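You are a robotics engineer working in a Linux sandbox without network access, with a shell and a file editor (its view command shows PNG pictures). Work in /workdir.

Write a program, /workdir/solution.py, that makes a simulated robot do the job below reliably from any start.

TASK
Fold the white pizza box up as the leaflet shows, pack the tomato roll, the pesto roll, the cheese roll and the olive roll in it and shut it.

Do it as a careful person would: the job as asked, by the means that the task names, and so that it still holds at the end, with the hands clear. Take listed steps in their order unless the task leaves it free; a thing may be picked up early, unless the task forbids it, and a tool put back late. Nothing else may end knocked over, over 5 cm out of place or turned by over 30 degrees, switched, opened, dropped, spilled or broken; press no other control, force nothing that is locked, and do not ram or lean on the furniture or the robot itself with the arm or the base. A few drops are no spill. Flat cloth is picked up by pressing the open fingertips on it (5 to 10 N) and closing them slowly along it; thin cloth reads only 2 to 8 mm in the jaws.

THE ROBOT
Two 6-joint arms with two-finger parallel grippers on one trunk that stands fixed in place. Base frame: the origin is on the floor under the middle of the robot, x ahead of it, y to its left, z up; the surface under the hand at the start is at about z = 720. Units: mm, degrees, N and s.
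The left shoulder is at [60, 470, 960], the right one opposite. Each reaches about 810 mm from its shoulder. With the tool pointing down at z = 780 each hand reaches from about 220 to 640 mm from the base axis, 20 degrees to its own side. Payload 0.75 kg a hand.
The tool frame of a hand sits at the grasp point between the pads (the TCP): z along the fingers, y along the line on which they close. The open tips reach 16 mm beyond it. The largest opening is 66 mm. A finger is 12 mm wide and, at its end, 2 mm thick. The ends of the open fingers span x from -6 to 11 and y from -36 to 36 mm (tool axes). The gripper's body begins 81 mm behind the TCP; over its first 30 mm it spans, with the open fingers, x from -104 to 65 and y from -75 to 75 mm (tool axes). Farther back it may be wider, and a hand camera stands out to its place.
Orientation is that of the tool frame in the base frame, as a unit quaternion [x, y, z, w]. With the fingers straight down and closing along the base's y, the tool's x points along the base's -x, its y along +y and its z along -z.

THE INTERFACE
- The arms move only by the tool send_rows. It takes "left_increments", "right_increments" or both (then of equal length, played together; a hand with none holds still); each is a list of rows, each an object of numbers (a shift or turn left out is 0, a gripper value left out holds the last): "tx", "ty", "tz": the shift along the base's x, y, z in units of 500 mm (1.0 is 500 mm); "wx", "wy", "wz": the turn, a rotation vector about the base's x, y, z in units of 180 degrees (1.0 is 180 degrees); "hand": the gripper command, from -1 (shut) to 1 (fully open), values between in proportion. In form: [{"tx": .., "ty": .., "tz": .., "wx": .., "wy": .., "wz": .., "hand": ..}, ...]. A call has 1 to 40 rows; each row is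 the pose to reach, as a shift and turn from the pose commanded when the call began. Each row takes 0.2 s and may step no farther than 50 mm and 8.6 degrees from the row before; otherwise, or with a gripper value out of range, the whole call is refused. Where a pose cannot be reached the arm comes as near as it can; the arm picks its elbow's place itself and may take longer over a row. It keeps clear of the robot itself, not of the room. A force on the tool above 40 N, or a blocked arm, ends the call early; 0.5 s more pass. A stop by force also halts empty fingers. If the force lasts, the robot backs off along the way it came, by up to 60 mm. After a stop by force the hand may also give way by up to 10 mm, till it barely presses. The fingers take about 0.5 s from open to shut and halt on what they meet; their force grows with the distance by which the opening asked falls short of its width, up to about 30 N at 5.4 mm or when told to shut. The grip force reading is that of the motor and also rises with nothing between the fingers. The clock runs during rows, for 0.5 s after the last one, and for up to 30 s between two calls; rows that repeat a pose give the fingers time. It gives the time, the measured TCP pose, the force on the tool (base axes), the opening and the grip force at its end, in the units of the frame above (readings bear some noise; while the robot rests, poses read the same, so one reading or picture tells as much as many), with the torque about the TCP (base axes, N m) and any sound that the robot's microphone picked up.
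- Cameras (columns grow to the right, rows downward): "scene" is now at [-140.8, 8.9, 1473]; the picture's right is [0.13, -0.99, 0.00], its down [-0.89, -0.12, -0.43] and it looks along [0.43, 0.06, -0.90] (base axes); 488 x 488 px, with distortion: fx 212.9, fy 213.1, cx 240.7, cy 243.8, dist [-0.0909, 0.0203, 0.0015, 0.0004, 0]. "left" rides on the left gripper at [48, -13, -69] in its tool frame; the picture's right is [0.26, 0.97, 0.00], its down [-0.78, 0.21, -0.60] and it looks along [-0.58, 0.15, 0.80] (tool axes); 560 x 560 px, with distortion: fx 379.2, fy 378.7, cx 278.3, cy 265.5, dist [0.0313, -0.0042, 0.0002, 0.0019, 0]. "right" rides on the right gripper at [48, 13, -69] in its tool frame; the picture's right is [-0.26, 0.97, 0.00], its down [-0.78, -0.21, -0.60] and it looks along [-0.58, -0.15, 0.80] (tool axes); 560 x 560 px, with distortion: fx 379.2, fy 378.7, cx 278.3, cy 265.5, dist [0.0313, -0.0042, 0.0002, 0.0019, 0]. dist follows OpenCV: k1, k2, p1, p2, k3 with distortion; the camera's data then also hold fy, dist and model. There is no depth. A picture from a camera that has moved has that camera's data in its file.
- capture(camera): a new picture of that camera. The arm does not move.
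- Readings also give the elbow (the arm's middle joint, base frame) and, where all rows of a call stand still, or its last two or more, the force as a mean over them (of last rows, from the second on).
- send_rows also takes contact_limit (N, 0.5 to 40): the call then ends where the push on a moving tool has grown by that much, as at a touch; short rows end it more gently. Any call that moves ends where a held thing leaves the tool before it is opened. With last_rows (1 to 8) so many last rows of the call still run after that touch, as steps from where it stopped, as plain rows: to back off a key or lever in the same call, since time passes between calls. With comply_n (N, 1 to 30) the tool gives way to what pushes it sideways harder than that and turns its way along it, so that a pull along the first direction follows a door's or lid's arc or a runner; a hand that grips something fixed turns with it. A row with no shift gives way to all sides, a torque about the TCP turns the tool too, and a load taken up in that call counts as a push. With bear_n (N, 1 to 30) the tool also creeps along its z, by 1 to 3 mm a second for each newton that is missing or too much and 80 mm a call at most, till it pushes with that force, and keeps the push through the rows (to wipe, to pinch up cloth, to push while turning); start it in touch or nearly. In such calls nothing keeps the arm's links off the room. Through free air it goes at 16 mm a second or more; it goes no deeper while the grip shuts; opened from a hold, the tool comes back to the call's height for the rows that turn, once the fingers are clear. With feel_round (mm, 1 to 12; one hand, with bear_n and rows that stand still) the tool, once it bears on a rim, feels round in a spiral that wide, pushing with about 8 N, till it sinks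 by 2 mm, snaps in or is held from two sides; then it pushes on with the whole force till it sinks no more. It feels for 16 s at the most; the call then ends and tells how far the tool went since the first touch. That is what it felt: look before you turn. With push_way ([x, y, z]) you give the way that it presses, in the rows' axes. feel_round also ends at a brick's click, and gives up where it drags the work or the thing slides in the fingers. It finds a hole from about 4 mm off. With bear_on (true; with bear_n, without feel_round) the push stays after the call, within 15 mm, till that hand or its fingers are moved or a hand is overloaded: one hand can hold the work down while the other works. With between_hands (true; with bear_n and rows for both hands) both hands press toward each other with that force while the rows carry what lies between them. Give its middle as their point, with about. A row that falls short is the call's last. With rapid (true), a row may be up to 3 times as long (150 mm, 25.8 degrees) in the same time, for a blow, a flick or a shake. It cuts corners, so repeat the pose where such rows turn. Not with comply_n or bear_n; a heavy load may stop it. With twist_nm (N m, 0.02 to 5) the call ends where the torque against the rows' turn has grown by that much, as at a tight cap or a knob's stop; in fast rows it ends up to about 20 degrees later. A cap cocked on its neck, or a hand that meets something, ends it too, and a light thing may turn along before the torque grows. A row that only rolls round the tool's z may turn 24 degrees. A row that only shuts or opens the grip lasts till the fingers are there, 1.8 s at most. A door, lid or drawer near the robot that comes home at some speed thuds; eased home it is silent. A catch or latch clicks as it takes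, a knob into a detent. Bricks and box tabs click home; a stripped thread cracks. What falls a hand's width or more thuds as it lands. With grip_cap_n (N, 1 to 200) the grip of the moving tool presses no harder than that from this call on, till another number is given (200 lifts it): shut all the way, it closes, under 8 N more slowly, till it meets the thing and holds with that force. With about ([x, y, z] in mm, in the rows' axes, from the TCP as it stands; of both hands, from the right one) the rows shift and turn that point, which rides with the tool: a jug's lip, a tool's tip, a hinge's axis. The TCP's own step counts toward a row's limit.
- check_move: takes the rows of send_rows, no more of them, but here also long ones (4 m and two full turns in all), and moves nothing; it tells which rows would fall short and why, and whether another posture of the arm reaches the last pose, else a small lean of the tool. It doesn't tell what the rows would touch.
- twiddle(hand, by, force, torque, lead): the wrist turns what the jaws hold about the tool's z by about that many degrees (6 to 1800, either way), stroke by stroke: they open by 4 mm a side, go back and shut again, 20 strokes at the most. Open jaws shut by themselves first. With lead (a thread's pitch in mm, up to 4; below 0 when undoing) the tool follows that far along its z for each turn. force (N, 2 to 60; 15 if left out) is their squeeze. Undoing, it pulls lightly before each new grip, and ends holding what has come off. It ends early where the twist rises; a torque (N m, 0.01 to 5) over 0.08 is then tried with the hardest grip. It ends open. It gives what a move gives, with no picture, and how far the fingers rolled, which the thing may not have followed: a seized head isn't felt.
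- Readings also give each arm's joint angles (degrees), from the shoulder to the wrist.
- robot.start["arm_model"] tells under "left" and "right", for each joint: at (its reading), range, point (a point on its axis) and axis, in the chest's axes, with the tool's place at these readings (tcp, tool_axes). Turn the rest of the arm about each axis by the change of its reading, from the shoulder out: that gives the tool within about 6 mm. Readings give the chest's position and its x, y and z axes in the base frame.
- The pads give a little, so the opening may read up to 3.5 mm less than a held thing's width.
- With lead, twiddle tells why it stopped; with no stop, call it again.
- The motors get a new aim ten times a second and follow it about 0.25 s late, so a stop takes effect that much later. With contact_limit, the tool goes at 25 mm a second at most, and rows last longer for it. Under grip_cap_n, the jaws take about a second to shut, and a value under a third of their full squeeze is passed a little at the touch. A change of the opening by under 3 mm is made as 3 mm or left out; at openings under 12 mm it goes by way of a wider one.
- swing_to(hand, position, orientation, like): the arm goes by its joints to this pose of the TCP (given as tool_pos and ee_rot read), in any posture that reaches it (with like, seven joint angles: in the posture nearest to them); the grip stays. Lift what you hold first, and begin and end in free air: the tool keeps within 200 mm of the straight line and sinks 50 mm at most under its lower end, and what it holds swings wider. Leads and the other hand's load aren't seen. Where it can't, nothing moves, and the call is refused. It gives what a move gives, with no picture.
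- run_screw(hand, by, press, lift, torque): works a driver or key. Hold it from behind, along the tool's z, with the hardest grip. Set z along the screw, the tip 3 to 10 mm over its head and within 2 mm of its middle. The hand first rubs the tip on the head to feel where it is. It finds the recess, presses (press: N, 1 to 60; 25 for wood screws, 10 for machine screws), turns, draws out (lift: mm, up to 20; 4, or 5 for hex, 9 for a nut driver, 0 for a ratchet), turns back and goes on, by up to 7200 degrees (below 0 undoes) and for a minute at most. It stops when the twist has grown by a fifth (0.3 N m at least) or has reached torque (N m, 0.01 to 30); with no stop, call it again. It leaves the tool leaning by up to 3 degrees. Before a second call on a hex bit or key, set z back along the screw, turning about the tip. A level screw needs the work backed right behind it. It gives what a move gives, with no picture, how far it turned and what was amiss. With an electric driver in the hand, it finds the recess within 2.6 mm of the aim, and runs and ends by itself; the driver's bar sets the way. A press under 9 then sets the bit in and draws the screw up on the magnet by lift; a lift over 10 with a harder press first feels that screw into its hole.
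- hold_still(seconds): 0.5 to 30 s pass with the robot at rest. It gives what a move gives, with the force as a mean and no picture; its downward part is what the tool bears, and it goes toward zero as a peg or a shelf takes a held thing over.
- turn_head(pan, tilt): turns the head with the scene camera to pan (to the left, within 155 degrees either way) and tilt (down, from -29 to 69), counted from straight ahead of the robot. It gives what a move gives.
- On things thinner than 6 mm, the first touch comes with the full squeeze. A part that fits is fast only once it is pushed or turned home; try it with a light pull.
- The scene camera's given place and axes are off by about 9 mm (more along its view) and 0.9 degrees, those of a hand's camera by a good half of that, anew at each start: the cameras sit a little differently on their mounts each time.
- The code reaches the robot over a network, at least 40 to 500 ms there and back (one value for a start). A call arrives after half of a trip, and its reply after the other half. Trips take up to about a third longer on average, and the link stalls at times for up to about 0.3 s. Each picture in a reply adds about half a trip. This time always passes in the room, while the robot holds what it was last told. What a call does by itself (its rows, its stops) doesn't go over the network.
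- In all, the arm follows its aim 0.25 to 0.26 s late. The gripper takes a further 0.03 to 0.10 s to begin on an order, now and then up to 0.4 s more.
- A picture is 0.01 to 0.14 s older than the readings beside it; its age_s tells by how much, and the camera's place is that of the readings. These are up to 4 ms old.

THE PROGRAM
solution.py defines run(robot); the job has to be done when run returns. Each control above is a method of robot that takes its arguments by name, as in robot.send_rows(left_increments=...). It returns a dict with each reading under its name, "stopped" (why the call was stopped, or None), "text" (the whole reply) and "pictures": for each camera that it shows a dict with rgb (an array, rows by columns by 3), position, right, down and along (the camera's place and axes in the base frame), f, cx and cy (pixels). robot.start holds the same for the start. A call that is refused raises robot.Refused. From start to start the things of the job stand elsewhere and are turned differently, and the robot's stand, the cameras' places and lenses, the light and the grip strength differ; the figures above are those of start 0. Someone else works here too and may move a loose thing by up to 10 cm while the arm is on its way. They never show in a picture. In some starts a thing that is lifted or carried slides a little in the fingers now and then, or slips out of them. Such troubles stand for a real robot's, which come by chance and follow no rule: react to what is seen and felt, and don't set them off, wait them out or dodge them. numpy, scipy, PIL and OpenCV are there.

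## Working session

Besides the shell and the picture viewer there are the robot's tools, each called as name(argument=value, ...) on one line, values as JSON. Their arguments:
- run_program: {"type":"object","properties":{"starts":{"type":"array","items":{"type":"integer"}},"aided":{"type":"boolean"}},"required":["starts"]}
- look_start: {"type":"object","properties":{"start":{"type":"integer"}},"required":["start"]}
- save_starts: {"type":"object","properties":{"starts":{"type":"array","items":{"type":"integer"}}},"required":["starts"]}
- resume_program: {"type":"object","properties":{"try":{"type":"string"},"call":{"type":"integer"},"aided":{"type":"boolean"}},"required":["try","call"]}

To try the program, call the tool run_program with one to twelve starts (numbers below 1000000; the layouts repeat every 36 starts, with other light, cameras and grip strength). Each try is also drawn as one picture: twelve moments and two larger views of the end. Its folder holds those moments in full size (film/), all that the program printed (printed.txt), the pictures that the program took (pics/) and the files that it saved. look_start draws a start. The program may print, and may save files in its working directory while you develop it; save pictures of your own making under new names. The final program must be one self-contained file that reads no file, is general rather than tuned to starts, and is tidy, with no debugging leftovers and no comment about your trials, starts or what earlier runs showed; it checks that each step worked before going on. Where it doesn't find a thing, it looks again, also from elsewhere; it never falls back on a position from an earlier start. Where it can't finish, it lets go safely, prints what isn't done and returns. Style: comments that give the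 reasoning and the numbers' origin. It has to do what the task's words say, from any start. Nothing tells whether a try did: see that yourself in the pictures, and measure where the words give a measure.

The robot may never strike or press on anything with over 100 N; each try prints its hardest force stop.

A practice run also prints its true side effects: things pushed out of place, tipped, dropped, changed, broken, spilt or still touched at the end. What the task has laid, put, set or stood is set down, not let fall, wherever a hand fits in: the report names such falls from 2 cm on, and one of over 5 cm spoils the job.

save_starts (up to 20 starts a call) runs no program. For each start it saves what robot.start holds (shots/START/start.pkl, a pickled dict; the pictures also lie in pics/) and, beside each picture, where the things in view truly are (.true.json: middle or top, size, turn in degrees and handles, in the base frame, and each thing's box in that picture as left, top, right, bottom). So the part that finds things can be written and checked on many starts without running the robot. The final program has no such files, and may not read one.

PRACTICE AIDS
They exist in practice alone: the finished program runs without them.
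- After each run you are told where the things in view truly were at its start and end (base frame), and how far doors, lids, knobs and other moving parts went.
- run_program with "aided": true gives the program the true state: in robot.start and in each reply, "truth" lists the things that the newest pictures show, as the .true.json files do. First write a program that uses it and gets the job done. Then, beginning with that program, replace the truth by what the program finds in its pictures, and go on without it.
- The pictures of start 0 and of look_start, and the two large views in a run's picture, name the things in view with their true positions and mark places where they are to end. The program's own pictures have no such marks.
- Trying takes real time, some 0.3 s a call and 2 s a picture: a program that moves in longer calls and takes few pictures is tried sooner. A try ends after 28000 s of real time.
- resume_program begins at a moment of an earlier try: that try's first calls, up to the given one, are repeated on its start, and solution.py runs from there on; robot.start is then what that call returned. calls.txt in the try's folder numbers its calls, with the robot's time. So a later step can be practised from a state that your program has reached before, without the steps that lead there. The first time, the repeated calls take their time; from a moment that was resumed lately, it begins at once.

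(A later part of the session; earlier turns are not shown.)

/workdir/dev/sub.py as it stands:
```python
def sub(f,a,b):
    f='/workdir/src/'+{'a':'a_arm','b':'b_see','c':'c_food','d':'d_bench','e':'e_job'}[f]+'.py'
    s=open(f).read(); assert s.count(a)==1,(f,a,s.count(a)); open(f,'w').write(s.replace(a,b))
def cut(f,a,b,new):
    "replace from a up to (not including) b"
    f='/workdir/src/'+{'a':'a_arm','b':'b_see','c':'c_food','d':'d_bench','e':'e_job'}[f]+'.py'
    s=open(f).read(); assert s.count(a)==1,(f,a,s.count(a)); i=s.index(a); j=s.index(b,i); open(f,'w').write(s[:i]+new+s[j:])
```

```bash
cd /workdir && cat src/d_bench.py
```

```text
# -------------------------------------------------------------------- looking, holding, moving

# Where the box lies for each piece of work: there both hands reach it, and stay clear of each
# other, of the robot's platform and of the leaflet. The third number is how far inside the
# table's near edge its middle has to be, for the fingers to have the table under them.
SPOTS = {'start far side': (385, 225, 75), 'far side': (385, 225, 75),
         'start near side': (445, 230, 172), 'near side': (425, 230, 75),
         'ears': (412, 258, 75), 'front wall': (420, 78, 75), 'back wall': (420, 40, 75),
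         'far wing': (385, 20, 50), 'near wing': (460, 20, 75), 'rolls': (420, 12, 100)}
PARKED = {side: (shoulder + [280, 0, 60], DOWN) for side, shoulder in SHOULDER.items()}
BOARD_LIMIT = -160  # at those spots the blank and the right hand need the table down to this y


class Bench(Rig):
    """The arms, and what they know of the things on the table."""

    def __init__(self, robot):
        super().__init__(robot)
        self.box, self.board = Box((430, 200, 0)), np.array([430, -150, 0.0])  # first guesses
        self.edge = 0  # the x of the table's near edge
        self.board_home = None  # where the board stood, once it has been moved
        for arm in self.arms:
            arm.lens = View(robot.start['pictures'][arm.side], arm)  # to foresee what it would show
        self.wall_grip = None  # (spin, side lean) while the right hand pinches the front wall

    def obstacles(self):
        rolls = np.mgrid[-90:91:30, -90:91:30, 32:33].reshape(3, -1).T
        return np.vstack([self.box.cloud(), place(self.board, rolls)])

    def spot_for(self, work):
        x, y, inside = SPOTS[work]
        return np.array([max(x, self.edge + inside), y, 0])

    def make_way(self, arm, way):
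        """Park the other hand if it is idle and would be close to this one at these joint angles."""
        if arm.other.tip()[2] > TABLE + 65 and any(arm.apart(q) < 15 for q in way if q is not None):
            self.travel(arm.other, PARKED[arm.other.side], self.obstacles(), WIDE)

    def move_to(self, arm, pose, opening=WIDE):
        for _ in range(3):
            self.make_way(arm, self.route(arm, pose, self.obstacles()))
            self.travel(arm, pose, self.obstacles(), opening)
            if np.linalg.norm(arm.pose()[0] - pose[0]) < 30:
                return
            self.rise(arm, 40)
        raise GiveUp(f'the {arm.side} hand does not get to {pose[0].round()}')

    def park(self, arm):
        self.move_to(arm, PARKED[arm.side])

    def rise(self, arm, height=70):
        arm.goal = arm.pose()[0], arm.goal[1]
        self.make_way(arm, [inverse(arm.side, moved(arm.goal, z * UP), arm.q) for z in (0, height)])
        self.go(arm, moved(arm.goal, height * UP), free=True)

    def shoot(self, arm):
        return View(self.robot.capture(camera=arm.side)['pictures'][arm.side], arm)

    def viewpoints(self, arm, target):
        """Poses from which the hand's camera faces target: the easiest, then ever other ones."""
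        obstacles, poses, costs, used = self.obstacles(), [], [], []
        for heading, pitch, distance in product(range(-90, 91, 30), range(-25, 36, 15),
                                                (270, 330, 400, 480, 570, 680)):
            axes = rz(arm.heading(target) + heading) @ ry(pitch) @ DOWN
            position = target - axes @ (arm.mount[0] + arm.mount[1][:, 2] * distance)
            # The leaflet stands at the table's far side, so the hand keeps to the near half.
            if position[0] < 480 and np.linalg.norm(obstacles - position, axis=1).min() > 90:
                poses.append((position, axes))
                costs.append(arm.strain(poses[-1:]) + abs(heading) / 6 + abs(pitch - 5) / 3
                             + abs(distance - 330) / 8)
        unlike = np.full(len(poses), 60.0)
        while poses and min(costs) < np.inf:
            best = int(np.argmin(costs - unlike))
            yield poses[best]
            costs[best] = np.inf
            turns = [np.linalg.norm(rotvec(axes @ poses[best][1].T)) for _, axes in poses]
            unlike = np.minimum(unlike, turns)

    def views(self, arm, target, count):
        for pose in islice(self.viewpoints(arm, target), count):
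            self.move_to(arm, pose)
            yield self.shoot(arm)

    def head_views(self):
        for arm in self.arms:
            self.withdraw(arm)
        for pan in (None, 0, 30, -30):
            if pan is not None:
                self.robot.turn_head(pan=pan, tilt=60)
            yield View(self.robot.capture(camera='scene')['pictures']['scene'])

    def survey_box(self):
        """Find the box roughly, with the head's camera."""
        box = self.box.but((430, 200, 0))
        for view in self.head_views():
            score, spot = view.search(view.white, view.box_edges(box), box.spot, 260, range(-60, 61, 4), 11)
            if score > 0.35:
                self.box = box.but(view.fit(box.but(spot), reaches=(3, 2))[0].spot)
                return
        raise GiveUp('the box is not to be seen')

    def survey_board(self):
        best = 0, None
        for view in self.head_views():
            best = max(best, find_board(view, (430, -150), 240), key=lambda b: b[0])
            if best[0] > 0.55:  # other things score up to 0.5
                break
        self.board = best[1]

    def find_table_edge(self):
        """The nearest line along y from which on the head's picture is a third brighter."""
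        view = View(self.robot.capture(camera='scene')['pictures']['scene'])
        # That camera is off by up to 25 mm on the table; the box, whose spot is known, shows by how much.
        seen = view.search(view.white, view.box_edges(self.box), self.box.spot, 44, range(-4, 5, 2), 4)[1]
        off = np.clip(seen[0] - self.box.spot[0], -25, 25)
        grid, rgb = view.from_above(np.array([420 + off, 200, TABLE]), 400, 4)
        brightness, x = np.log(rgb[..., 0] + 10), grid[:-3, 0, 0] + 6 - off
        rise = np.median(brightness[3:] - brightness[:-3], 1)
        self.edge = x[(rise > 0.3) & (x < self.box.spot[0] - 80) & (x < 400)].max(initial=0)

    def calibrate(self, arm):
        """Find an arm's errors from seven pictures of the card that lies flat."""
        # The joints read up to a few degrees wrong, the wrist's most. The camera sits some
        # millimetres off on its mount, most along its view, and half a degree askew.
        usual = np.array([1, 1, 1, 3, 3, 3, 4, 4, 7, 0.5, 0.5, 0.5])

        def misses(x):
            return np.concatenate([x[:12] / usual, (x[12:] - self.box.spot) / doubt] + [
                0.5 * ((view.pixels(place(x[12:], points), view.corrected(x[:12])) - pixels) * normals).sum(1)
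                for view, points, pixels, normals in seen])

        for _ in range(3):
            # The left arm sets the frame, and the right one is brought to agree with it.
            doubt = np.array([40, 40, 10] if arm is self.left else [2, 2, 0.4])
            seen, x = [], np.r_[arm.errors, self.box.spot]
            for view in self.views(arm, place(self.box.spot, [0, -20, 0]), 7):
                arm.lens.open |= view.open  # only the fingers are dark in every picture
                view.camera, box = view.corrected(x[:12]), self.box.but(x[12:])
                view.align(box)
                box, (points, pixels, normals), counts = view.fit(box, (), (20, 10, 5, 3), 3, 15)
                flat = points[:, 2] < TABLE + CARD + 1
                if flat.sum() > 40 and counts[0].sum() > 0.5 * counts[1].sum():
                    points = (points - place(box.spot, [0, 0, 0])) @ rz(box.spot[2])
                    seen.append((view, points[flat], pixels[flat], normals[flat]))
                    x = least_squares(misses, x, max_nfev=8).x
            if len(seen) >= 4 and np.percentile(abs(misses(x)), 90) < 2 and abs(misses(x)[12:15]).max() < 8:
                arm.errors, self.box = x[:12], self.box.but(x[12:])
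                arm.goal = forward(arm.side, arm.aim + arm.errors[:6])
                return
            # The pictures disagree: the box has been moved between them.
            self.survey_box() if arm is self.left else self.look(self.left)
        raise GiveUp(f'the {arm.side} camera does not show the box clearly')

    def look(self, arm, *creases, or_else=None):
        """Measure the box's spot and these creases with a hand's camera; the first has to show.

        The creases may also have the angles or_else, instead of those expected.
        """
        def vagueness(pose):
            arm.lens.camera = pose[0] + pose[1] @ arm.mount[0], pose[1] @ arm.mount[1]
            return arm.lens.vagueness(self.box, creases[:1])

        for _ in range(2):
            middle, crease = (self.box.crease(name)[0] for name in ('floor', (creases + ('floor',))[0]))
            poses = list(islice(self.viewpoints(arm, 0.3 * middle + 0.7 * crease), 12))
            # The easier viewpoints come first, and get a start of 8 % each.
            for k in np.argsort([vagueness(pose) * 1.08 ** k for k, pose in enumerate(poses)])[:3]:
                self.move_to(arm, poses[k])
                view = self.shoot(arm)
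                guesses = [self.box, self.box.but(angles=or_else)] if or_else else [self.box]
                for reach in (20, 130):
                    share, box = max((view.locate(guess, creases, reach) for guess in guesses), key=lambda b: b[0])
                    if share > 0.6:
                        self.box = box
                        return
            self.survey_box()
        raise GiveUp(f'the {(creases + ("box",))[0]} is not to be seen')

    def look_at_board(self):
        """One clear picture of the board will do, or two dim ones that agree."""
        spots = []
        for _ in range(3):
            for view in self.views(self.right, place(self.board, [0, 0, BOARD_HEIGHT]), 3):
                score, spot = find_board(view, self.board, 140)
                if score > 0.55 or score > 0.35 and any(np.hypot(*(spot - old)[:2]) < 15 for old in spots):
                    self.board = spot
                    return view
                spots.append(spot)
            self.survey_board()
        raise GiveUp('the board is not to be seen')

    def hover(self, arm, pose_of, opening):
        """Come to pose_of(), and see from there that the box is still where it was."""
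        self.move_to(arm, pose_of(), opening)
        box, _, (found, sought) = self.shoot(arm).fit(self.box, (), (14, 7, 4), 4)
        if found.sum() > max(15, 0.4 * sought.sum()):
            self.box = self.box.but(box.spot)
        elif sought.sum() > 20:
            before = self.box.spot
            self.look(arm)
            if np.hypot(*(self.box.spot - before)[:2]) > 10:
                raise Astray
            self.move_to(arm, pose_of(), opening)

    def land(self, arm, pose_of, opening, force):
        """Set the fingers down on the box at pose_of() and press with that force."""
        self.hover(arm, lambda: moved(arm.above(pose_of(), 24), 45 * UP), opening)
        self.go(arm, arm.above(pose_of(), 24), free=True)
        self.touch_down(arm, pose_of(), force)

    def feel_down(self, arm, pose):
        """Lower the fingers to 9 mm under the rolls' tops; one in their way gets 5 N at most."""
        self.go(arm, pose, mm=5, free=True)
        if arm.pose()[0][2] > pose[0][2] + 5:
            self.rise(arm)
            raise Astray

    def touch_down(self, arm, pose, force):
        self.go(arm, arm.above(pose, 7), mm=8, free=True)
        self.go(arm, pose, push=-2 * UP, mm=4)
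        # The push counts from the height at which the fingers have come to rest.
        self.go(arm, moved(pose, (arm.pose()[0] - pose[0]) * UP), push=-force * UP, rest=1)

    def pinning(self, arm, point):
        """The pose that pins the card down at a point, leaning out of the other hand's way."""
        def pose(way):
            return leaning(point, arm.heading(point) + way[0], way[1])

        return pose(arm.choose(product((0, -25, 25), range(0, 43, 3)),
                               lambda w: [arm.above(pose(w), 24), pose(w)],
                               lambda w: abs(w[0]) + abs(w[1] - 35) / 2))

    def hold(self, arm, u, v, opening=WIDE, force=10):
        if arm.push.any():
            if np.linalg.norm(arm.tip() - place(self.box.spot, [u, v, CARD])) < 15:
                return
            self.rise(arm)
        self.land(arm, lambda: self.pinning(arm, place(self.box.spot, [u, v, CARD])), opening, force)

    def withdraw(self, arm):
        """Let go of the box and get out of the way."""
        if arm is self.right and self.wall_grip:
            self.grip(arm, 30, rest=1)
            self.wall_grip = None
        if arm.tip()[2] < TABLE + 65:
            self.rise(arm)
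        self.park(arm)

    def across(self, point, spin, lean=0, side_lean=0, gap=0, spot=None):
        """The hand over the box's middle line, with its body leaning toward the front by lean.

        With a spin of 0 or 180 it closes along v, and a gap puts the rear fingertip (below 0,
        the front one) on the point (v, z); with 90 or -90 it closes along u.
        """
        spot = self.box.spot if spot is None else spot
        axes = rz(spot[2]) @ rx(lean) @ ry(-side_lean) @ rz(spin) @ DOWN
        return at(place(spot, [0, *point]), axes, gap * ray(spin)[0])

    def slide(self, spot):
        """Bring the box to a spot. It can be turned only by a wall, and else keeps its yaw."""
        angles = self.box.angles
        for attempt in range(5):
            off, shut = self.box.spot - spot, angles['lid'] > 75
            by_wall = angles['far side'] > 70 and max(spot[0], self.box.spot[0]) < 485 and not shut
            if np.hypot(*off[:2]) < 10 + 3 * attempt and (abs(off[2]) < 3 + attempt or not by_wall):
                return
            with suppress(Astray):
                if not by_wall:
                    self.drag_box(spot, [0, 45, 54] if shut else [0, 40, CARD], 7 + attempt)
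                elif angles['front wall'] > 80:
                    self.carry_by_front(spot)
                else:
                    self.carry_by_side(spot)
            self.look(self.left)
        raise GiveUp('the box does not slide')

    def drag(self, arm, start, end, force, mm):
        """Fingers grip better than the table does, so what they press on comes along."""
        shift = (end[0] - start[0]) * [1, 1, 0]
        pull = 0.4 * shift / max(np.linalg.norm(shift), 1)
        self.go(arm, moved(end, arm.goal[0] - start[0]), mm=mm, push=force * (pull - UP))
        self.rise(arm)

    def drag_box(self, goal, point, force):
        def pose(spin):
            return at(place(self.box.spot, point), rz(self.box.spot[2] + spin) @ DOWN)

        def shift():
            return np.append(goal[:2] - self.box.spot[:2], 0)

        arm = self.left
        self.withdraw(self.right)
        spin = arm.choose(range(0, 360, 30), lambda k: [arm.above(pose(k), 24), pose(k), moved(pose(k), shift())])
        self.land(arm, lambda: pose(spin), WIDE, force)
        self.drag(arm, pose(spin), moved(pose(spin), shift()), force, 10)
        self.box = self.box.but(self.box.spot + shift())

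    def carry_by_side(self, spot):
        def pose(where, way):
            out, spin, v, lean = way
            axes = rz(where[2]) @ ry(4 * out) @ rx(lean) @ rz(spin) @ DOWN
            return at(place(where, [101 * out, v, 28]), axes)

        arm = self.left
        self.withdraw(self.right)
        sides = [out for out, name in ((-1, 'near side'), (1, 'far side')) if self.box.angles[name] > 70]
        way = arm.choose(product(sides, (90, -90), (-60, 0, 60), range(-30, 31, 15)),
                         lambda w: [pose(where, w) for where in np.linspace(self.box.spot, spot, 3)],
                         lambda w: abs(w[3]) + abs(w[2]) / 20)
        self.pinch(arm, lambda: pose(self.box.spot, way), 70 * UP)
        self.go(arm, pose(spot, way), degrees=4, rest=1)
        self.box = self.box.but(spot)
        self.grip(arm, 30, rest=1)
        self.rise(arm)

    def pinch(self, arm, pose_of, away):
        """Shut the fingers on upright card at pose_of(), coming from away."""
        self.hover(arm, lambda: moved(pose_of(), away), 44)
        self.go(arm, pose_of(), free=True)
        self.grip(arm, 0)

    def take_front(self):
        """Pinch the double front wall, in a way that reaches all the spots for the lid's folds."""
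        def pose(way, spot=None):
            return self.across((-90.5, 34), way[0], 0, way[1], spot=spot)

        if not self.wall_grip:
            spots = self.box.spot, self.spot_for('far wing'), self.spot_for('near wing')
            way = self.right.choose(product((0, 180), range(0, 31, 10)),
                                    lambda w: [pose(w, spot) for spot in spots],
                                    lambda w: w[1] / 5)
            self.pinch(self.right, lambda: pose(way), 70 * UP)
            self.wall_grip = way

    def carry_by_front(self, spot):
        self.take_front()
        spin, side_lean = self.wall_grip
        self.go(self.right, self.across((-90.5, 33.5), spin, 0, side_lean, spot=spot), mm=12, degrees=4, rest=1)
        self.box = self.box.but(spot)

    def slide_board(self, goal):
        for attempt in range(7):
            view = self.look_at_board()
            if np.hypot(*(self.board - goal)[:2]) < 14 + 3 * attempt:
                return
            with suppress(Astray):
                self.drag_board(goal, view, min(10 + 2 * attempt, 16))
        raise GiveUp('the board does not slide')

    def drag_board(self, goal, view, force):
        """Drag the board to a spot, with the shut fingers pressed on it between the rolls."""
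        arm, middle = self.right, place(self.board, [0, 0, BOARD_HEIGHT])
        shift = 1.04 * np.append((goal - self.board)[:2], 0)  # the fingers creep by that much
        tops = [top for _, top in find_rolls(view, middle + ROLL_HEIGHT * UP, 140)]
        # The board swings round till its middle trails the fingers, and that is how it is steered.
        spin, heading = ((goal - self.board)[2] + 45) % 90 - 45, arm.heading(middle + shift / 2)
        steering = rz(bearing(shift) - spin)
        ahead = middle + 30 * steering[:, 0]

        def lean_at(point):
            return arm.choose(range(0, 41, 5), lambda k: [leaning(point + [10, 10, z], heading, k) for z in (0, 80)],
                              lambda k: k / 2)

        lean, last_lean = lean_at(ahead), lean_at(ahead + shift)

        def crowding(point):
            fingers = point[:2] - np.outer([0, ROLL_HEIGHT * np.tan(np.radians(lean))], ray(heading))
            return sum(max(0, ROLL_RADIUS + 22 - np.hypot(*(top[:2] - fingers).T).min()) for top in tops)

        point = min(place(self.board, np.mgrid[-60:61:3, -60:61:3, 12:13].reshape(3, -1).T),
                    key=lambda p: 20 * crowding(p) + abs((p - ahead) @ steering) @ [1, 4, 0])
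        pose = leaning(point, heading, lean)
        self.move_to(arm, moved(pose, 80 * UP))
        for height in (65, 30):  # the board or a roll may be moved while the hand is on its way
            self.go(arm, arm.above(pose, height), free=True)
            tops = [top for _, top in find_rolls(self.shoot(arm), point + ROLL_HEIGHT * UP, 110)]
            if crowding(point) > 10:
                self.rise(arm)
                raise Astray
        self.grip(arm, 0)
        self.feel_down(arm, arm.above(pose, 11))
        if self.board_home is None:
            self.board_home = self.board
        self.touch_down(arm, pose, force)
        self.drag(arm, pose, leaning(point + shift, heading + spin, last_lean), force, 8)
        self.board = self.board + shift
```

```bash
cd /workdir && sed -n 1,280p src/e_job.py
```

```text
# ----------------------------------------------------------------------------------- the job

# To start a flap: mm behind its crease, degrees of tilt off the table, and the grip in N.
NIPS = ((12, 0.7, 15), (12, 0.3, 17), (10, 1.0, 13))
# The double front wall is a narrow wedge, and pulls the sides upright by their ears.
LOCKED = {'front wall': 90, 'wall top': 82, 'inner wall': 98,
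          **{name: 89.5 for name in PANELS if name.endswith(('side', 'ear'))}}
SHUT = {'back wall': 90, 'lid': 90, 'lid flap': 90}
SPRUNG = {'back wall': 53, 'lid': 55, 'lid flap': 50}  # how the creases rest if the lid won't hold
SLOTS = ((40, 38), (-40, 38), (40, -32), (-40, -32))  # (u, v) of the rolls in the box


class Job(Bench):
    """The folds. A crease springs back to three fifths of its deepest bend, 88 degrees at most."""

    def fold(self, name, enough, work, stroke, *creases):
        """Repeat a stroke until the crease is seen to rest at enough degrees."""
        for self.attempt in range(8):
            if self.box.angles[name] >= enough * (1 - 0.015 * self.attempt):
                return
            with suppress(Astray):
                self.slide(self.spot_for(work))
                stroke(name)
            self.look(self.left, name, *creases)
        if self.box.angles[name] < 0.85 * enough:
            raise GiveUp(f'the {name} does not stay folded')

    def expect(self, name, angle):
        self.box = self.box.but(angles={name: angle})

    def astride(self, name, way, tilt, out, height, gap, tip):
        """The hand across a crease on the table, tilted inward, with its inner (-1) or outer (1)
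        fingertip so far out from the crease and so high over the table."""
        (origin, axes), (sense, along, lean) = self.box.crease(name), way
        return at(origin + axes @ [out, along, height - CARD / 2],
                  axes @ rx(lean) @ ry(-tilt) @ rz(-90 * sense) @ DOWN, tip * sense * gap)

    def nip(self, name):
        """Start a flat flap: one finger stands behind its crease, the other takes it by its cut
        edge, and the hand rocks up on the first."""
        arm, angle, top = self.left, self.box.angles[name], 32
        # Both fingers hold by friction alone, so a repeat tries another balance between them.
        behind, clear, squeeze = NIPS[self.attempt % len(NIPS)]
        force = 20  # the joints' friction reads as up to 25 N more, and the robot stops at 40
        width, down = ray(angle) @ [PANELS[name].width, CARD / 2], -force * UP
        behind = min(behind, WIDE - width - 5)
        held, gap, shut = width + behind, min(WIDE, width + behind + 7), width - 5

        def standing(way, tilt, out, gap):
            return self.astride(name, way, tilt, out, CARD, gap, -1)

        def tip(which):
            origin, axes = self.box.crease(name)
            return (arm.tip(which * way[0]) - origin) @ axes

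        def rock(tilts):
            return {arm: [(standing(way, tilt, out, held), shut, down) for tilt in tilts]}

        way = arm.choose(product((1, -1), (0, -15, -30, 30), [0]),
                         lambda w: [arm.above(standing(w, 0, -behind, gap), 24)]
                         + [standing(w, tilt, -behind, held) for tilt in np.linspace(0, top, 8)],
                         lambda w: abs(w[1]) / 15)
        self.land(arm, lambda: standing(way, 0, -behind, gap), gap, force)
        # Rocking onto the outer finger shows at what tilt both of them bear.
        out, _, inner_height = tip(-1)
        self.go(arm, self.astride(name, way, -6, out + gap - 0.3, 0, gap, 1), push=down, degrees=3, rest=1)
        level = np.clip(np.degrees((tip(1)[2] - inner_height) / gap), -4.5, -1)
        # That finger would stick on the table, so it closes in a little above it. But its rounded
        # tip gets a full hold on the cut edge only when it has gone right down again.
        self.go(arm, standing(way, level + clear, out, gap), push=down, degrees=3, rest=1)
        self.go(arm, standing(way, level + clear, out, held), opening=shut, grip_cap_n=8, push=down, rest=4)
        out, held = tip(-1)[0], arm.gap
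        self.play(rock([level - 0.7] * (3 if angle < 4 else 0) + [*span(level + clear, 2, 1.8)]))
        self.play(rock(span(2, top, 1.8)), grip_cap_n=squeeze)  # now the inner finger bears the whole push
        self.wait(2)
        gaps = np.linspace(arm.gap, min(WIDE, arm.gap + 12), 5)[1:]
        self.play({arm: [(standing(way, top, out, g), g, part * down)
                         for g, part in zip(gaps, (0.5, 0.2, 0, 0))]})
        self.go(arm, moved(arm.goal, 8 * UP), moved(arm.goal, 70 * UP), mm=12, free=True)

    def sweep(self, name):
        """Get one finger under a started side and push it right over, to 158 degrees."""
        arm, start, width, goal = self.left, self.box.angles[name], PANELS[name].width, 158
        side = np.sign(PANELS[name].crease[0])

        def pose(way, angle, shift=(0, 0)):
            if angle <= 90:  # the finger's inner face bears on the flap's edge
                point = ray(angle) @ [width, CARD / 2], np.clip(width * ray(angle)[1] - 14, 4, width - 11.5)
            else:  # and then its end on the flap's face
                point = (width - 13) * ray(angle) + CARD / 2 * ray(angle - 90) + [0, CARD / 2]
            return self.astride(name, way, np.interp(angle, [90, 160], [-6, -8]), *np.add(point, shift), gap(angle), 1)

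        def gap(angle):
            return np.interp(angle, [30, 90], [56, 40])

        def waypoint(angle, share=1):
            out, up = (np.interp(angle, [start, start + 25, 100, 140], [0, 2, 4, 8]) * ray(angle + 90)
                       - np.interp(angle, [40, 60, 80, 110, 130], [2, 1, 4, 4, 0]) * ray(angle))
            return pose(way, angle), gap(angle), share * self.box.crease(name)[1] @ [out, 0, up]

        # The side pushes back with up to 15 N. The nearer to the holding hand that push passes,
        # the less it turns the blank.
        self.hold(self.right, np.clip(-2 * self.box.spot[2] - 30 * side, -60, 40 - 32 * side), -135, force=16)
        way = arm.choose(product((1, -1), side * np.arange(-65, 11, 15), -side * np.array([0, 12, 24])),
                         lambda w: [pose(w, a) for a in np.linspace(start, goal, 8)],
                         lambda w: side * w[1] / 2 + abs(w[2]) / 6)
        self.hover(arm, lambda: pose(way, start, (8, 75)), gap(start))
        self.go(arm, pose(way, start, (8, 0)), free=True)
        self.go(arm, pose(way, start), push=waypoint(start)[2], mm=4)
        self.play({arm: [waypoint(angle) for angle in span(start, goal, 5)]})
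        self.wait(14)  # the crease creeps while it is held
        self.play({arm: [waypoint(angle, (angle - 112) / (goal - 112)) for angle in span(goal, 112, 11)]})
        self.go(arm, pose(way, 90, (12, 3)), pose(way, 90, (12, 67)), mm=12, free=True)
        self.expect(name, 86)

    def bend(self, name, grip, goal, aims, away=None):
        """Pinch a raised flap grip mm from its crease and turn it to goal degrees and back.

        The hand comes from away, or else from the flap's end; aim is its angle to that end.
        """
        arm, start, rest = self.left, self.box.angles[name], min(88, 0.6 * goal)

        def pose(way, angle):
            (sense, aim), (origin, axes) = way, self.box.crease(name)
            axes = axes @ ry(-angle)
            if away is not None:
                aim *= np.sign(away @ axes[:, 1])
            return at(origin + grip * axes[:, 0], axes @ rz(aim) @ [[0, 0, -1], [-sense, 0, 0], [0, sense, 0]])

        def back(way, angle):
            return -50 * pose(way, angle)[1][:, 2] if away is None else away

        way = arm.choose(product((1, -1), aims),
                         lambda w: [moved(pose(w, start), back(w, start))]
                         + [pose(w, angle) for angle in np.linspace(start, goal, 12)]
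                         + [moved(pose(w, rest), back(w, rest))], lambda w: abs(w[1] - aims[0]) / 2)
        self.pinch(arm, lambda: pose(way, start), back(way, start))
        self.go(arm, *(pose(way, angle) for angle in span(start, goal, 6)), mm=30, rest=1)
        self.wait(6)
        self.go(arm, *(pose(way, angle) for angle in span(goal, rest, 6)), mm=30)
        self.grip(arm, 22, rest=1)
        self.go(arm, moved(arm.goal, back(way, rest)), free=True)
        self.expect(name, rest)

    def get_ready(self):
        self.survey_box()
        self.survey_board()
        for arm in self.arms:
            self.calibrate(arm)
            self.park(arm)
        self.find_table_edge()

    def board_reach(self):
        """How far the board reaches from its middle along y."""
        return 100 * abs(ray(self.board[2])).sum()

    def make_room(self):
        self.look_at_board()
        if self.board[1] + self.board_reach() > BOARD_LIMIT + 10:
            x = max(np.clip(self.board[0], 380, 405), self.edge + 100)
            self.slide_board(np.array([x, BOARD_LIMIT - self.board_reach(), self.board[2]]))
        self.park(self.right)

    def raise_sides(self):
        self.look(self.left)
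        for side in ('far', 'near'):
            name = side + ' side'
            self.fold(name, 10, 'start ' + name, self.nip)
            # The deep fold bends the ears back a little, where they meet the front and back walls.
            self.fold(name, 83, name, self.sweep, side + ' front ear', side + ' back ear')
            self.withdraw(self.right)

    def turn_in_ears(self):
        def stroke(name):
            # The right hand holds the far corner of the inner wall for the near ears, and so on.
            self.hold(self.right, 70 if 'near' in name else -55, -175, 30)
            self.bend(name, 42, 158, (90, 80, 100, 70, 110), 65 * UP)

        for side, end in product(('near', 'far'), ('front', 'back')):
            self.fold(f'{side} {end} ear', 82, 'ears', stroke)
        self.withdraw(self.right)

    def start_inner_wall(self):
        self.fold('inner wall', 11, 'ears', self.nip)
        self.slide(self.spot_for('front wall'))
        self.park(self.left)
        self.calibrate(self.right)  # now that the box is near it

    def roll_front(self):
        """Lift the front wall from below, roll it over the ears and pinch it together."""
        arm, bent = self.right, self.box.angles['inner wall']

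        def face(wall, top, inner, distance):
            return outer_face(-1, (51.1, 6.9, distance), (wall, top, inner))

        def press(wall, top, inner, distance, gap, force, below=0):
            return face(wall, top, inner, distance) - [0, below], 40, gap, force * ray(90 - wall - top - inner)

        def straddle(top, inner, distance, height, push):
            """The rear finger on the inner wall, the front one against the front wall."""
            point = face(90, top, inner, distance)
            return point, bearing(point - [-95.5, height]), np.hypot(*(point - [-95.5, height])), push

        edge = face(0, 0, bent, 49.5)
        under = min(edge[1] - 3, 9)
        # Each step: the rear fingertip's (v, z), the lean, the opening and the push along (v, z).
        lift = [(edge - [12, under], 40, 0, (0, 0)), (edge - [-4, under], 40, 0, (0, 0))]
        lift += [press(wall, 6, bent + 10, 47, 0, 1, share * under)
                 for wall, share in ((8, 1), (16, 1), (25, 0.9), (35, 0.7), (45, 0.4))]
        # Pressing near the creases bends the wall top first, and the inner wall only after it.
        lift += [press(58, 6, bent + 10, 36, 0, 1), press(72, 6, bent + 8, 24, 5, 1.5),
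                 press(82, 5, bent + 4, 14, 10, 2), press(89, 5, bent + 3, 10, 15, 3),
                 press(90, 25, bent + 12, 10, 20, 6), press(90, 50, bent + 12, 10, 25, 6),
                 press(90, 70, bent + 10, 10, 30, 7), press(90, 88, bent, 10, 34, 10)]
        tuck = [straddle(90, 25, 16, 27, (1, -5)), straddle(94, 35, 24, 25, (1, -4)),
                straddle(95, 46, 32, 21, (0, -3)), straddle(95, 54, 40, 14, (0, -3)),
                ((-65, 6), 0, 30.5, (0, -2))]

        def waypoints(way, steps):
            spin, side_lean = way
            return [(self.across(point, spin, lean, side_lean * max(0, 1 - lean / 46), gap), gap,
                     rz(self.box.spot[2]) @ [0, *push]) for point, lean, gap, push in steps]

        self.hold(self.left, 0, 65)
        way = arm.choose(product((0, 180), (0, 10, 20)),
                         lambda w: [waypoint[0] for waypoint in waypoints(w, lift + tuck)], lambda w: w[1] / 3)
        self.hover(arm, lambda: moved(waypoints(way, lift)[0][0], 70 * UP), 0)
        self.go(arm, waypoints(way, lift)[0][0], free=True)
        self.trace(arm, waypoints(way, lift[1:]))
        self.wait(4)
        self.trace(arm, waypoints(way, tuck))
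        for gap, height in ((26, 6), (20, 6.5), (14, 7), (0, 8)):
            middle = -95.5 + max(gap, 10) / 2, height
            self.go(arm, self.across(middle, way[0], 0, way[1]), opening=gap, rest=2)
        self.box = self.box.but(angles=LOCKED)
        return way

    def seat_front(self, way):
        """Work the inner wall's tabs into their slots, from a pinch low on the double wall."""
        arm = self.right
        for cap in (6, 2.5):
            self.grip(arm, 0, cap, rest=5)
        for cap in (200, 5):
            self.grip(arm, 0, cap, rest=3)
            for lean in (-3, -6, 0):
                self.go(arm, self.across((-90.5, 8), way[0], lean, way[1]), push=-4 * UP, rest=2)
        self.grip(arm, 18, rest=3)
        self.rise(arm)
        spin = arm.choose((90, -90), lambda k: [self.across((-87, 55), k)])
        self.land(arm, lambda: self.across((-87, 55), spin), 60, 4)
        for force in (10, 18):
            self.go(arm, self.across((-87, 53), spin), push=-force * UP, rest=2)
        self.rise(arm, 50)

    def lock_front(self):
        """The tabs click as they take."""
        self.clicks = 0
        way = self.roll_front()
        for _ in range(4):
            self.seat_front(way)
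            if self.clicks:
                break
            self.pinch(self.right, lambda: self.across((-90.5, 8), way[0], 0, way[1]), 70 * UP)
        self.rise(self.left)
        self.park(self.right)
        self.look(self.left, 'front wall')
        if self.box.angles['front wall'] < 82:
            raise GiveUp('the front wall does not lock')

    def lift_lid(self, name):
        """Get under the lid's started flap and raise the back wall, which then rests a third up."""
        arm, bent = self.left, self.box.angles['lid flap']
        start = self.box.angles[name]

        def face(wall, lid, flap, distance):
            return outer_face(1, (51, 178, distance), (wall, lid, flap))

        edge = face(start, 0, bent, 41.5)
```

```bash
cd /workdir && sed -n 281,540p src/e_job.py; cat dev/rig.py; cat dev/mk
```

```text
        under = min(edge[1] - 3, 9)
        steps = [(edge + [12, -under], 40), (edge + [-5, -under], 40)]
        steps += [(face(wall, min(wall, 8), bent + 2, distance) - [0, share * under], np.interp(wall, [10, 50], [40, 55]))
                  for wall, share, distance in ((4, 1, 38), (10, 1, 38), (18, 1, 38), (28, 0.8, 38), (38, 0.5, 38),
                                                (48, 0.2, 34), (58, 0, 26), (68, 0, 14), (78, 0, 1), (86, 0, 1), (92, 0, 1))
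                  if wall > start]

        def poses(spin):
            return [self.across(point, spin, -lean) for point, lean in steps]

        self.take_front()
        spin = arm.choose((0, 180), poses)
        self.hover(arm, lambda: moved(poses(spin)[0], 70 * UP), 0)
        self.go(arm, poses(spin)[0], free=True)
        self.go(arm, poses(spin)[1], mm=5)
        self.go(arm, *poses(spin)[2:], mm=12)
        self.wait(6)
        self.go(arm, *(moved(arm.goal, rz(self.box.spot[2]) @ [0, v, z]) for v, z in ((60, 10), (130, 5), (170, 5))))
        self.expect(name, 34)

    def raise_back(self):
        self.fold('lid flap', 10, 'front wall', self.nip)
        self.fold('back wall', 24, 'back wall', self.lift_lid, 'lid', 'lid flap')

    def fold_lid_flaps(self):
        def wing(name):
            self.take_front()
            self.bend(name, 33, 164, (60, 65), 75 * self.box.crease('lid flap')[1][:, 0])
            self.expect('lid flap', 0)  # the hand has brushed it back

        def flap(name):
            self.take_front()
            self.look(self.left, name, 'back wall')
            self.bend(name, 16, 130, (0, 15, -15, 30, -30))

        for name in ('far wing', 'near wing'):
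            self.fold(name, 84, name, wing, 'back wall')
        self.fold('lid flap', 70, 'rolls', flap)
        self.park(self.left)
        self.withdraw(self.right)

    def rolls_in(self, view, spot, reach, height):
        """The middle of the underside of each roll that lies on a surface of this height."""
        def surface(top):
            on_board, in_box = ((abs((top[:2] - where[:2]) @ rz(where[2])[:2, :2]) < BOARD_HALF).all()
                                for where in (self.board, self.box.spot))
            return BOARD_HEIGHT if on_board else CARD if in_box else 0

        tops = find_rolls(view, place(spot, [0, 0, height + ROLL_HEIGHT]), reach)
        return [top - ROLL_HEIGHT * UP for _, top in tops if surface(top) == height]

    def packed_rolls(self):
        self.look(self.right)
        return self.rolls_in(self.shoot(self.right), self.box.spot, 150, CARD)

    def loose_rolls(self):
        """The rolls on the table, else those on the board; sought farther afield if there are none."""
        def found(view, spot, reach):
            return self.rolls_in(view, spot, reach, 0) + self.rolls_in(view, spot, reach, BOARD_HEIGHT)

        rolls = found(self.look_at_board(), self.board, 260)
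        for spot in (self.board, (self.board + self.box.spot) / 2):
            for view in self.views(self.right, place(spot, [0, 0, 0]), 0 if rolls else 3):
                rolls = rolls or found(view, spot, 320)
        return rolls

    def move_roll(self, source, slot, others):
        """Carry a roll to (u, v) in the box, past the other rolls; tells if it was set down."""
        arm, target = self.right, place(self.box.spot, [*slot, CARD + 1])
        rim = np.array([[*ROLL_RADIUS * ray(k), ROLL_HEIGHT] for k in range(0, 360, 15)])
        solid = np.vstack([self.box.cloud(1), board_edges(self.board)[0] + BOARD_HEIGHT / 2 * UP]
                          + [other + rim for other in others])
        solid = solid[solid[:, 2] > TABLE + CARD + 3]

        def around(point, heading, lean, height=0):
            """The hand round a roll, its lower corner 3.5 mm above the roll's underside."""
            axes = rz(arm.heading(point) + heading) @ ry(-lean) @ DOWN
            sink = 8.5 - 6 * ray(lean)[1]
            return at(point + (12 + height) * UP + axes[:, 2] * sink / ray(lean)[0], axes)

        @cache
        def cramp(end, heading, lean):
            """How awkward a grasp is at the source (0) or the target (1), and how near to things."""
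            position, axes = pose = around((source, target)[end], heading, lean)
            apart = solid - (position + OPEN_HAND @ axes.T)[:, None]
            room = np.hypot(*apart[apart[..., 2] > -2][:, :2].T).min(initial=12)
            return arm.strain([pose, moved(pose, 65 * UP)]) + abs(heading) / 10 + (12 - room) ** 2

        # The hand keeps its lean on the way, so that the roll stays level.
        spins = range(-150, 151, 10)
        heading, lean = min(product(range(-90, 91, 10), range(0, 36, 5)),
                            key=lambda w: cramp(1, *w) + min(cramp(0, k, w[1]) for k in spins) + w[1] / 3)
        over_box = around(target, heading, lean, 62)
        spin = arm.choose(spins, lambda k: line(around(source, k, lean, 54), over_box, 40, 15),
                          lambda k: cramp(0, k, lean))
        self.move_to(arm, around(source, spin, lean, 65))
        for reach in (25, 10):  # it may be moved while the hand is on its way
            near = [top for _, top in find_rolls(self.shoot(arm), source + ROLL_HEIGHT * UP, 60)
                    if np.hypot(*(top - source)[:2]) < reach]
            if not near:
                self.rise(arm, 40)
                raise Astray
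            source = near[0] - ROLL_HEIGHT * UP
            self.go(arm, around(source, spin, lean, 25), free=True)
        self.feel_down(arm, around(source, spin, lean, 7.5))
        self.go(arm, around(source, spin, lean), mm=5, free=True)
        # Dough keeps a dent from 7 N on, and the grip overshoots a little as it touches.
        self.grip(arm, 0, 3.5, rest=6)
        carry = ((around(source, spin, lean, TABLE + 66 - source[2]), 15), (over_box, 20),
                 (around(target, heading, lean, 12), 15), (around(target, heading, lean), 4))
        for pose, mm in carry:
            if arm.gap > ROLL_RADIUS * 1.5:
                self.go(arm, pose, mm=mm, free=mm > 4, carrying=True, grip_cap_n=5)
        set_down = arm.gap > ROLL_RADIUS * 1.5
        self.grip(arm, 62, 3.5)
        self.rise(arm)
        return set_down

    def pack(self):
        set_down, tries = [], 0  # (u, v) of the rolls that were set down in the box

        def in_box(roll):
            return ((roll - place(self.box.spot, [0, 0, 0])) @ rz(self.box.spot[2]))[:2]

        for _ in range(12):
            packed = self.packed_rolls()
            # A roll that has slipped and fallen into the box is taken up again and set down.
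            packed.sort(key=lambda roll: -min((np.hypot(*(in_box(roll) - spot)) for spot in set_down), default=0))
            tries = tries + 1 if len(packed) > len(set_down) else 0
            if tries > 2:
                set_down = list(map(in_box, packed))
            fallen = len(packed) > len(set_down)
            rolls = packed if fallen else (self.loose_rolls() if len(packed) < len(ROLLS) else [])
            if not rolls:
                break
            others = packed[1:] if fallen else packed + rolls[1:]

            def crowding(slot):
                return sum(max(0, 66 - np.hypot(*(in_box(roll) - slot))) for roll in others)

            slot = min((np.add(slot, shift) for slot in SLOTS for shift in product((0, -10, 10), repeat=2)),
                       key=crowding)
            with suppress(Astray):
                if self.move_roll(rolls[0], slot, others):
                    set_down.append(slot)
        if len(packed) < len(ROLLS):
            raise GiveUp(f'only {len(packed)} of the rolls are in the box')

    def close_lid(self):
        """The left hand pushes the lid over; the right one holds the box, then guides the flap in."""
        left, right, start, lead = self.left, self.right, self.box.angles['back wall'], 0

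        def face(angle, distance):  # the back wall takes the first 90 degrees, the lid the rest
            return outer_face(1, (51, distance), (min(angle, 90), max(angle - 90, 0)))

        def brace(angle):
            """One finger presses the lid near its crease, the other backs the back wall."""
            v, z = [95.5, 35] - face(angle, 50)
            return face(angle, 50) + [0, lead], bearing([v, -z]), np.hypot(v, z)

        def pushing(spin, point, lean, gap):
            return self.across(point, spin, -lean, gap=-gap), gap, NO_PUSH

        def horn(point, corner=-1):
            """The right hand with the upper (1) or lower (-1) corner of its fingers' ends at (v, z)."""
            return self.across(point - corner * 6 * ray(42), horn_spin, 42)

        def on_flap(angle, flap):
            """On the flap's outside, 25 mm from its crease or else just over the front wall."""
            root, point = (outer_face(1, (51, 178, d), (90, angle - 90, flap)) for d in (1, 25))
            return horn(point + (root - point) * max(0, 67 - point[1]) / (root[1] - point[1]), 1)

        def lower(angle, guided=False):
            """The soft wrist trails by up to 10 mm under the creases' load, so it is led by that."""
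            nonlocal lead
            self.play({left: [pushing(spin, *brace(angle))],
                       **({right: [(on_flap(min(angle, 171), 101), 40, NO_PUSH)]} if guided else {})})
            miss = TABLE + face(angle, 50)[1] - left.tip(-ray(spin)[0])[2]
            lead = np.clip(lead + 0.7 * miss, -14, 3)

        steps = [(face(start, 166) + 25 * ray(start - 90) + [25, 0], 50, 0),
                 (face(start, 166) + 8 * ray(start - 90), 50, 0), (face(start + 8, 166), 50, 0)]
        steps += [(face(angle, distance), lean, gap) for angle, distance, lean, gap in (
            (52, 166, 50, 0), (62, 160, 50, 0), (72, 150, 50, 0), (84, 135, 50, 0), (96, 118, 50, 0),
            (108, 95, 50, 20), (120, 72, 48, 40), (132, 56, 45, 58), (144, 50, 42, 62), (155, 50, 38, 62))
            if angle > start + 8]
        horn_spin = right.choose((90, -90), lambda k: [self.across((-86, z), k, 42) for z in (58, 110)])
        self.land(right, lambda: horn([-91, 54]), 40, 8)
        spin = left.choose((0, 180), lambda k: [pushing(k, *step)[0] for step in steps + [brace(180)]])
        first, behind = pushing(spin, *steps[0])[0], rz(self.box.spot[2]) @ [0, 30, 0]
        self.move_to(left, moved(first, behind + 130 * UP), 0)
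        self.go(left, moved(first, behind + 10 * UP), first, free=True)
        self.trace(left, [pushing(spin, *step) for step in steps[1:]], mm=10)
        self.go(right, horn([-97, 62]), horn([-135, 76]), mm=10)
        for angle in (156, 158, 160, 160):
            lower(angle)
        # The flap rests short of a right angle, and needs 7 degrees more than one to clear the wall.
        flaps = np.linspace(self.box.angles['lid flap'] - 30, 101, 8)
        self.go(right, moved(on_flap(160, flaps[0]), -0.6 * behind), free=True)
        self.go(right, *(on_flap(160, flap) for flap in flaps), mm=6)
        for angle in (160, 162, 164, 166, 168, 170, 172, 173):
            lower(angle, True)
        self.go(right, horn([-115, 66]), mm=8)
        for angle in (175, 177, 179):
            lower(angle)
        self.go(right, horn([-115, 82]), horn([-74, 74]), mm=12)
        self.go(right, horn([-74, 53]), mm=4)
        self.go(right, right.goal, push=-8 * UP, rest=2)
        self.wait(10)
        # The hands leave on ways that would also clear a lid that springs up again.
        self.box = self.box.but(angles=SPRUNG)
        self.rise(left, 110)
        self.park(left)
        self.go(right, horn([-80, 66]), horn([-150, 110]), mm=6)
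        self.park(right)

    def shut(self):
        for _ in range(4):
            with suppress(Astray):
                self.slide(self.spot_for('rolls'))
                self.look(self.left, 'back wall', 'lid', 'lid flap')
                self.close_lid()
                self.look(self.left, 'lid', 'back wall', 'lid flap', or_else=SHUT)
            if self.box.angles['back wall'] + self.box.angles['lid'] > 175:
                return
        raise GiveUp('the lid does not stay shut')

    def put_board_back(self):
        if self.board_home is None:
            return
        clear = self.board_home[1] + self.board_reach() + 130
        if self.box.spot[1] < clear:
            self.slide(np.array([self.box.spot[0], clear + 10, self.box.spot[2]]))
        self.park(self.left)
        self.slide_board(self.board_home)

    def steps(self):
        return (self.get_ready, self.make_room, self.raise_sides, self.turn_in_ears, self.start_inner_wall,
                self.lock_front, self.raise_back, self.fold_lid_flaps, self.pack, self.shut, self.put_board_back)


def run(robot):
    job = Job(robot)
    try:
        for step in job.steps():
            step()
        print('The box is folded, packed and shut.')
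    except (GiveUp, Astray, robot.Refused) as reason:
        print(f'Not done, from "{step.__name__.replace("_", " ")}" on: {reason}')
    for arm in job.arms:
        with suppress(GiveUp, robot.Refused):
            job.withdraw(arm)


# ===== dev harness
import pickle,os,sys,glob,time,traceback
np.set_printoptions(precision=1,suppress=True,linewidth=200)
DRY=os.getcwd()=='/tmp/dry'
TRUE={'near side':'left side','far side':'right side','near front ear':'left front ear','far front ear':'right front ear','near back ear':'left back ear','far back ear':'right back ear','near wing':'left lid wing','far wing':'right lid wing'}
SHORT={n:''.join(w[0] for w in n.split()).upper() for n in PANELS if n!='floor'}; SHORT.update({'far wing':'FWG','near wing':'NWG'})
class Spy:
    def __init__(s,robot,n=0):
        s.r=robot; s.start=robot.start; s.Refused=robot.Refused; s.n=n; s.T={}; s.now={}; s.note(robot.start); s.views=[]; s.clock=0; s.calls=[]
    def note(s,r):
        s.last=r; s.clock=r.get('clock',getattr(s,'clock',0))
        if 'truth' in r:
            t=r['truth']; t=t['things'] if isinstance(t,dict) else t
            s.now={x['name'].replace('white pizza box','').strip():x for x in t}; s.T.update(s.now)
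    def __getattr__(s,k):
        f=getattr(s.r,k)
        def g(**kw):
            r=f(**kw); s.n+=1; s.note(r)
            s.calls.append((s.n,k,sys._getframe(1).f_code.co_name,[x.name for x in traceback.extract_stack()][-7:-1],{a:b for a,b in r.items() if a not in('pictures','truth')},{a:(t.get('now'),t.get('centre'),t.get('yaw')) for a,t in s.now.items()}))
            snd=[l for l in r['text'].split('\n') if 'heard' in l or 'approached as far' in l]
            if snd or r['stopped']: print('  !',s.n,[x.name for x in traceback.extract_stack() if x.name not in('send','play','go','g','<module>')][-2:],(r['stopped'] or '')[:60],[l[:60] for l in snd])
            return r
        return g
    def angles(s): return {n:s.now[TRUE.get(n,n)]['now'] for n in SHORT if TRUE.get(n,n) in s.now and 'now' in s.now[TRUE.get(n,n)]}
    def state(s):
        b=s.now.get('')
        return (f"{b['centre'][:2]} y{b['yaw']:.0f} " if b else '')+' '.join(f'{SHORT[n]}{a:.0f}' for n,a in s.angles().items() if abs(a)>.5)
def watch(cls,name,after):
    f=getattr(cls,name)
    def g(self,*a,**k):
        r=f(self,*a,**k); after(self,r,*a); return r
    g.__name__=name; setattr(cls,name,g)
def _shot(job,view,arm):
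    s=job.robot; s.views.append(dict(n=s.n,side=arm.side,q=arm.q.copy(),errors=arm.errors.copy(),spot=job.box.spot,angles=job.box.angles,board=job.board,truth=s.now,pic=s.last['pictures'][arm.side],why=[x.name for x in traceback.extract_stack()][-6:-2]))
def _look(job,r,arm,*creases):
    s=job.robot; A=s.angles(); b=s.now.get(''); d=job.box.spot-[*b['centre'][:2],b['yaw']] if b else job.box.spot
    print(f" {s.n}look{arm.side[0]} {d.round().astype(int)}",*[f"{SHORT[n]}{job.box.angles[n]:.0f}/{A.get(n,np.nan):.0f}" for n in creases],end=';')
    if not DRY: save(job)
def _op(name):
    def f(job,r,*a):
        s=job.robot; F=[np.linalg.norm(c[4][h+'_contact_force']) for c in s.calls[-14:] if name in c[3] and 'left_contact_force' in c[4] for h in ('left','right')]
        m=[c[5].get(TRUE.get(a[0],a[0]),[0])[0] or 0 for c in s.calls[-9:]] if a and isinstance(a[0],str) else []
        print(f' {name}'+(f'(F{max(F):.0f}'+(f' max{max(m):.0f}' if m else '')+')' if F else ''),end='')
    return f
watch(Bench,'shoot',_shot); watch(Bench,'look',_look)
watch(Bench,'calibrate',lambda job,r,arm:print(f' {job.robot.n}cal',arm.errors[:6],job.box.spot,end=';'))
watch(Bench,'find_table_edge',lambda job,r:print(' edge',job.edge,end=';'))
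watch(Bench,'look_at_board',lambda job,r:print(f' {job.robot.n}board',job.board.round(),job.robot.now.get('serving board',{}).get('centre','')[:2],end=';'))
for _n in ('nip','sweep','bend','roll_front','seat_front','lift_lid','move_roll','close_lid'): watch(Job,_n,_op(_n))
for _n in ('drag_box','carry_by_side','survey_box','survey_board','drag_board'): watch(Bench,_n,_op(_n))
def save(job):
    s=job.robot; job.robot=None
    state=dict(job.__dict__,arms=None,**{a.side:dict({k:v for k,v in a.__dict__.items() if k!='other'},lens={k:v for k,v in a.lens.__dict__.items() if k in('lens','open')}) for a in job.arms},box=(job.box.spot,job.box.angles))
    job.robot=s; pickle.dump(state,open(f'ck_{s.n}.pkl','wb'))
def load(robot,run,n):
    job=Job.__new__(Job); st=pickle.load(open(glob.glob(f'/workdir/runs/{run}*')[0]+f'/ck_{n}.pkl','rb')); job.__dict__=st
    for h in ('left','right'): a=Arm.__new__(Arm); a.__dict__=st[h]; setattr(job,h,a)
    for h in ('left','right'):
        a=st[h]; v=View.__new__(View)
        if hasattr(a,'lens'): v.__dict__=a.lens
        else:
            V=[d for d in pickle.load(open(glob.glob(f'/workdir/runs/064_start{run.split("start")[1]}')[0]+'/views.pkl','rb')) if d['side']==h][:7]; v=View(V[0]['pic'],a)
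            for d in V: v.open|=View(d['pic'],a).open
            c,ax=camera_of(V[0]['pic']); p,t=forward(h,V[0]['q']); a.mount=t.T@(c-p),t.T@ax
        a.lens=v
    job.arms=job.left,job.right; job.left.other,job.right.other=job.right,job.left; job.box=Box(*st['box']); job.robot=Spy(robot,n); return job
def drive(job,steps):
    s=job.robot
    try:
        for step in steps:
            job.stage=step.__name__; step(); job.done=step.__name__; save(job); print(f'\n== {step.__name__} ck{s.n} t{s.clock:.0f} {s.state() if VERBOSE else ""}')
        for arm in job.arms: job.withdraw(arm)
        print('END',s.state())
    except Exception as e:
        print('\nFAILED',s.n,repr(e),[f'{x.name}:{x.lineno}' for x in traceback.extract_tb(e.__traceback__)][1:],s.state())
    finally:
        if not DRY: pickle.dump(s.views,open('views.pkl','wb')); pickle.dump(s.calls,open('calls.pkl','wb'))
VERBOSE=True
def run(robot):
    job=load(robot,*RESUME) if RESUME else Job(Spy(robot))
    steps=list(job.steps()); names=[f.__name__ for f in steps]
    first=0 if not RESUME else names.index(job.stage)+(job.stage==job.done) if job.stage in names else 2
    drive(job,steps[first:names.index(LAST)+1 if LAST else None])
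#!/bin/bash
# mk [last step|-] [run call] : dev build ; mk final
cd /workdir
if [ "$1" = final ]; then cat src/*.py > solution.py; python3 -m py_compile solution.py; exit; fi
cat src/*.py dev/rig.py > solution.py
[ -n "$X" ] && cat dev/$X.py >> solution.py
[ -z "$1" -o "$1" = - ] && echo "LAST=None" >> solution.py || echo "LAST='$1'" >> solution.py
[ -z "$2" ] && echo "RESUME=None" >> solution.py || echo "RESUME=('$2',$3)" >> solution.py
python3 -m py_compile solution.py
```

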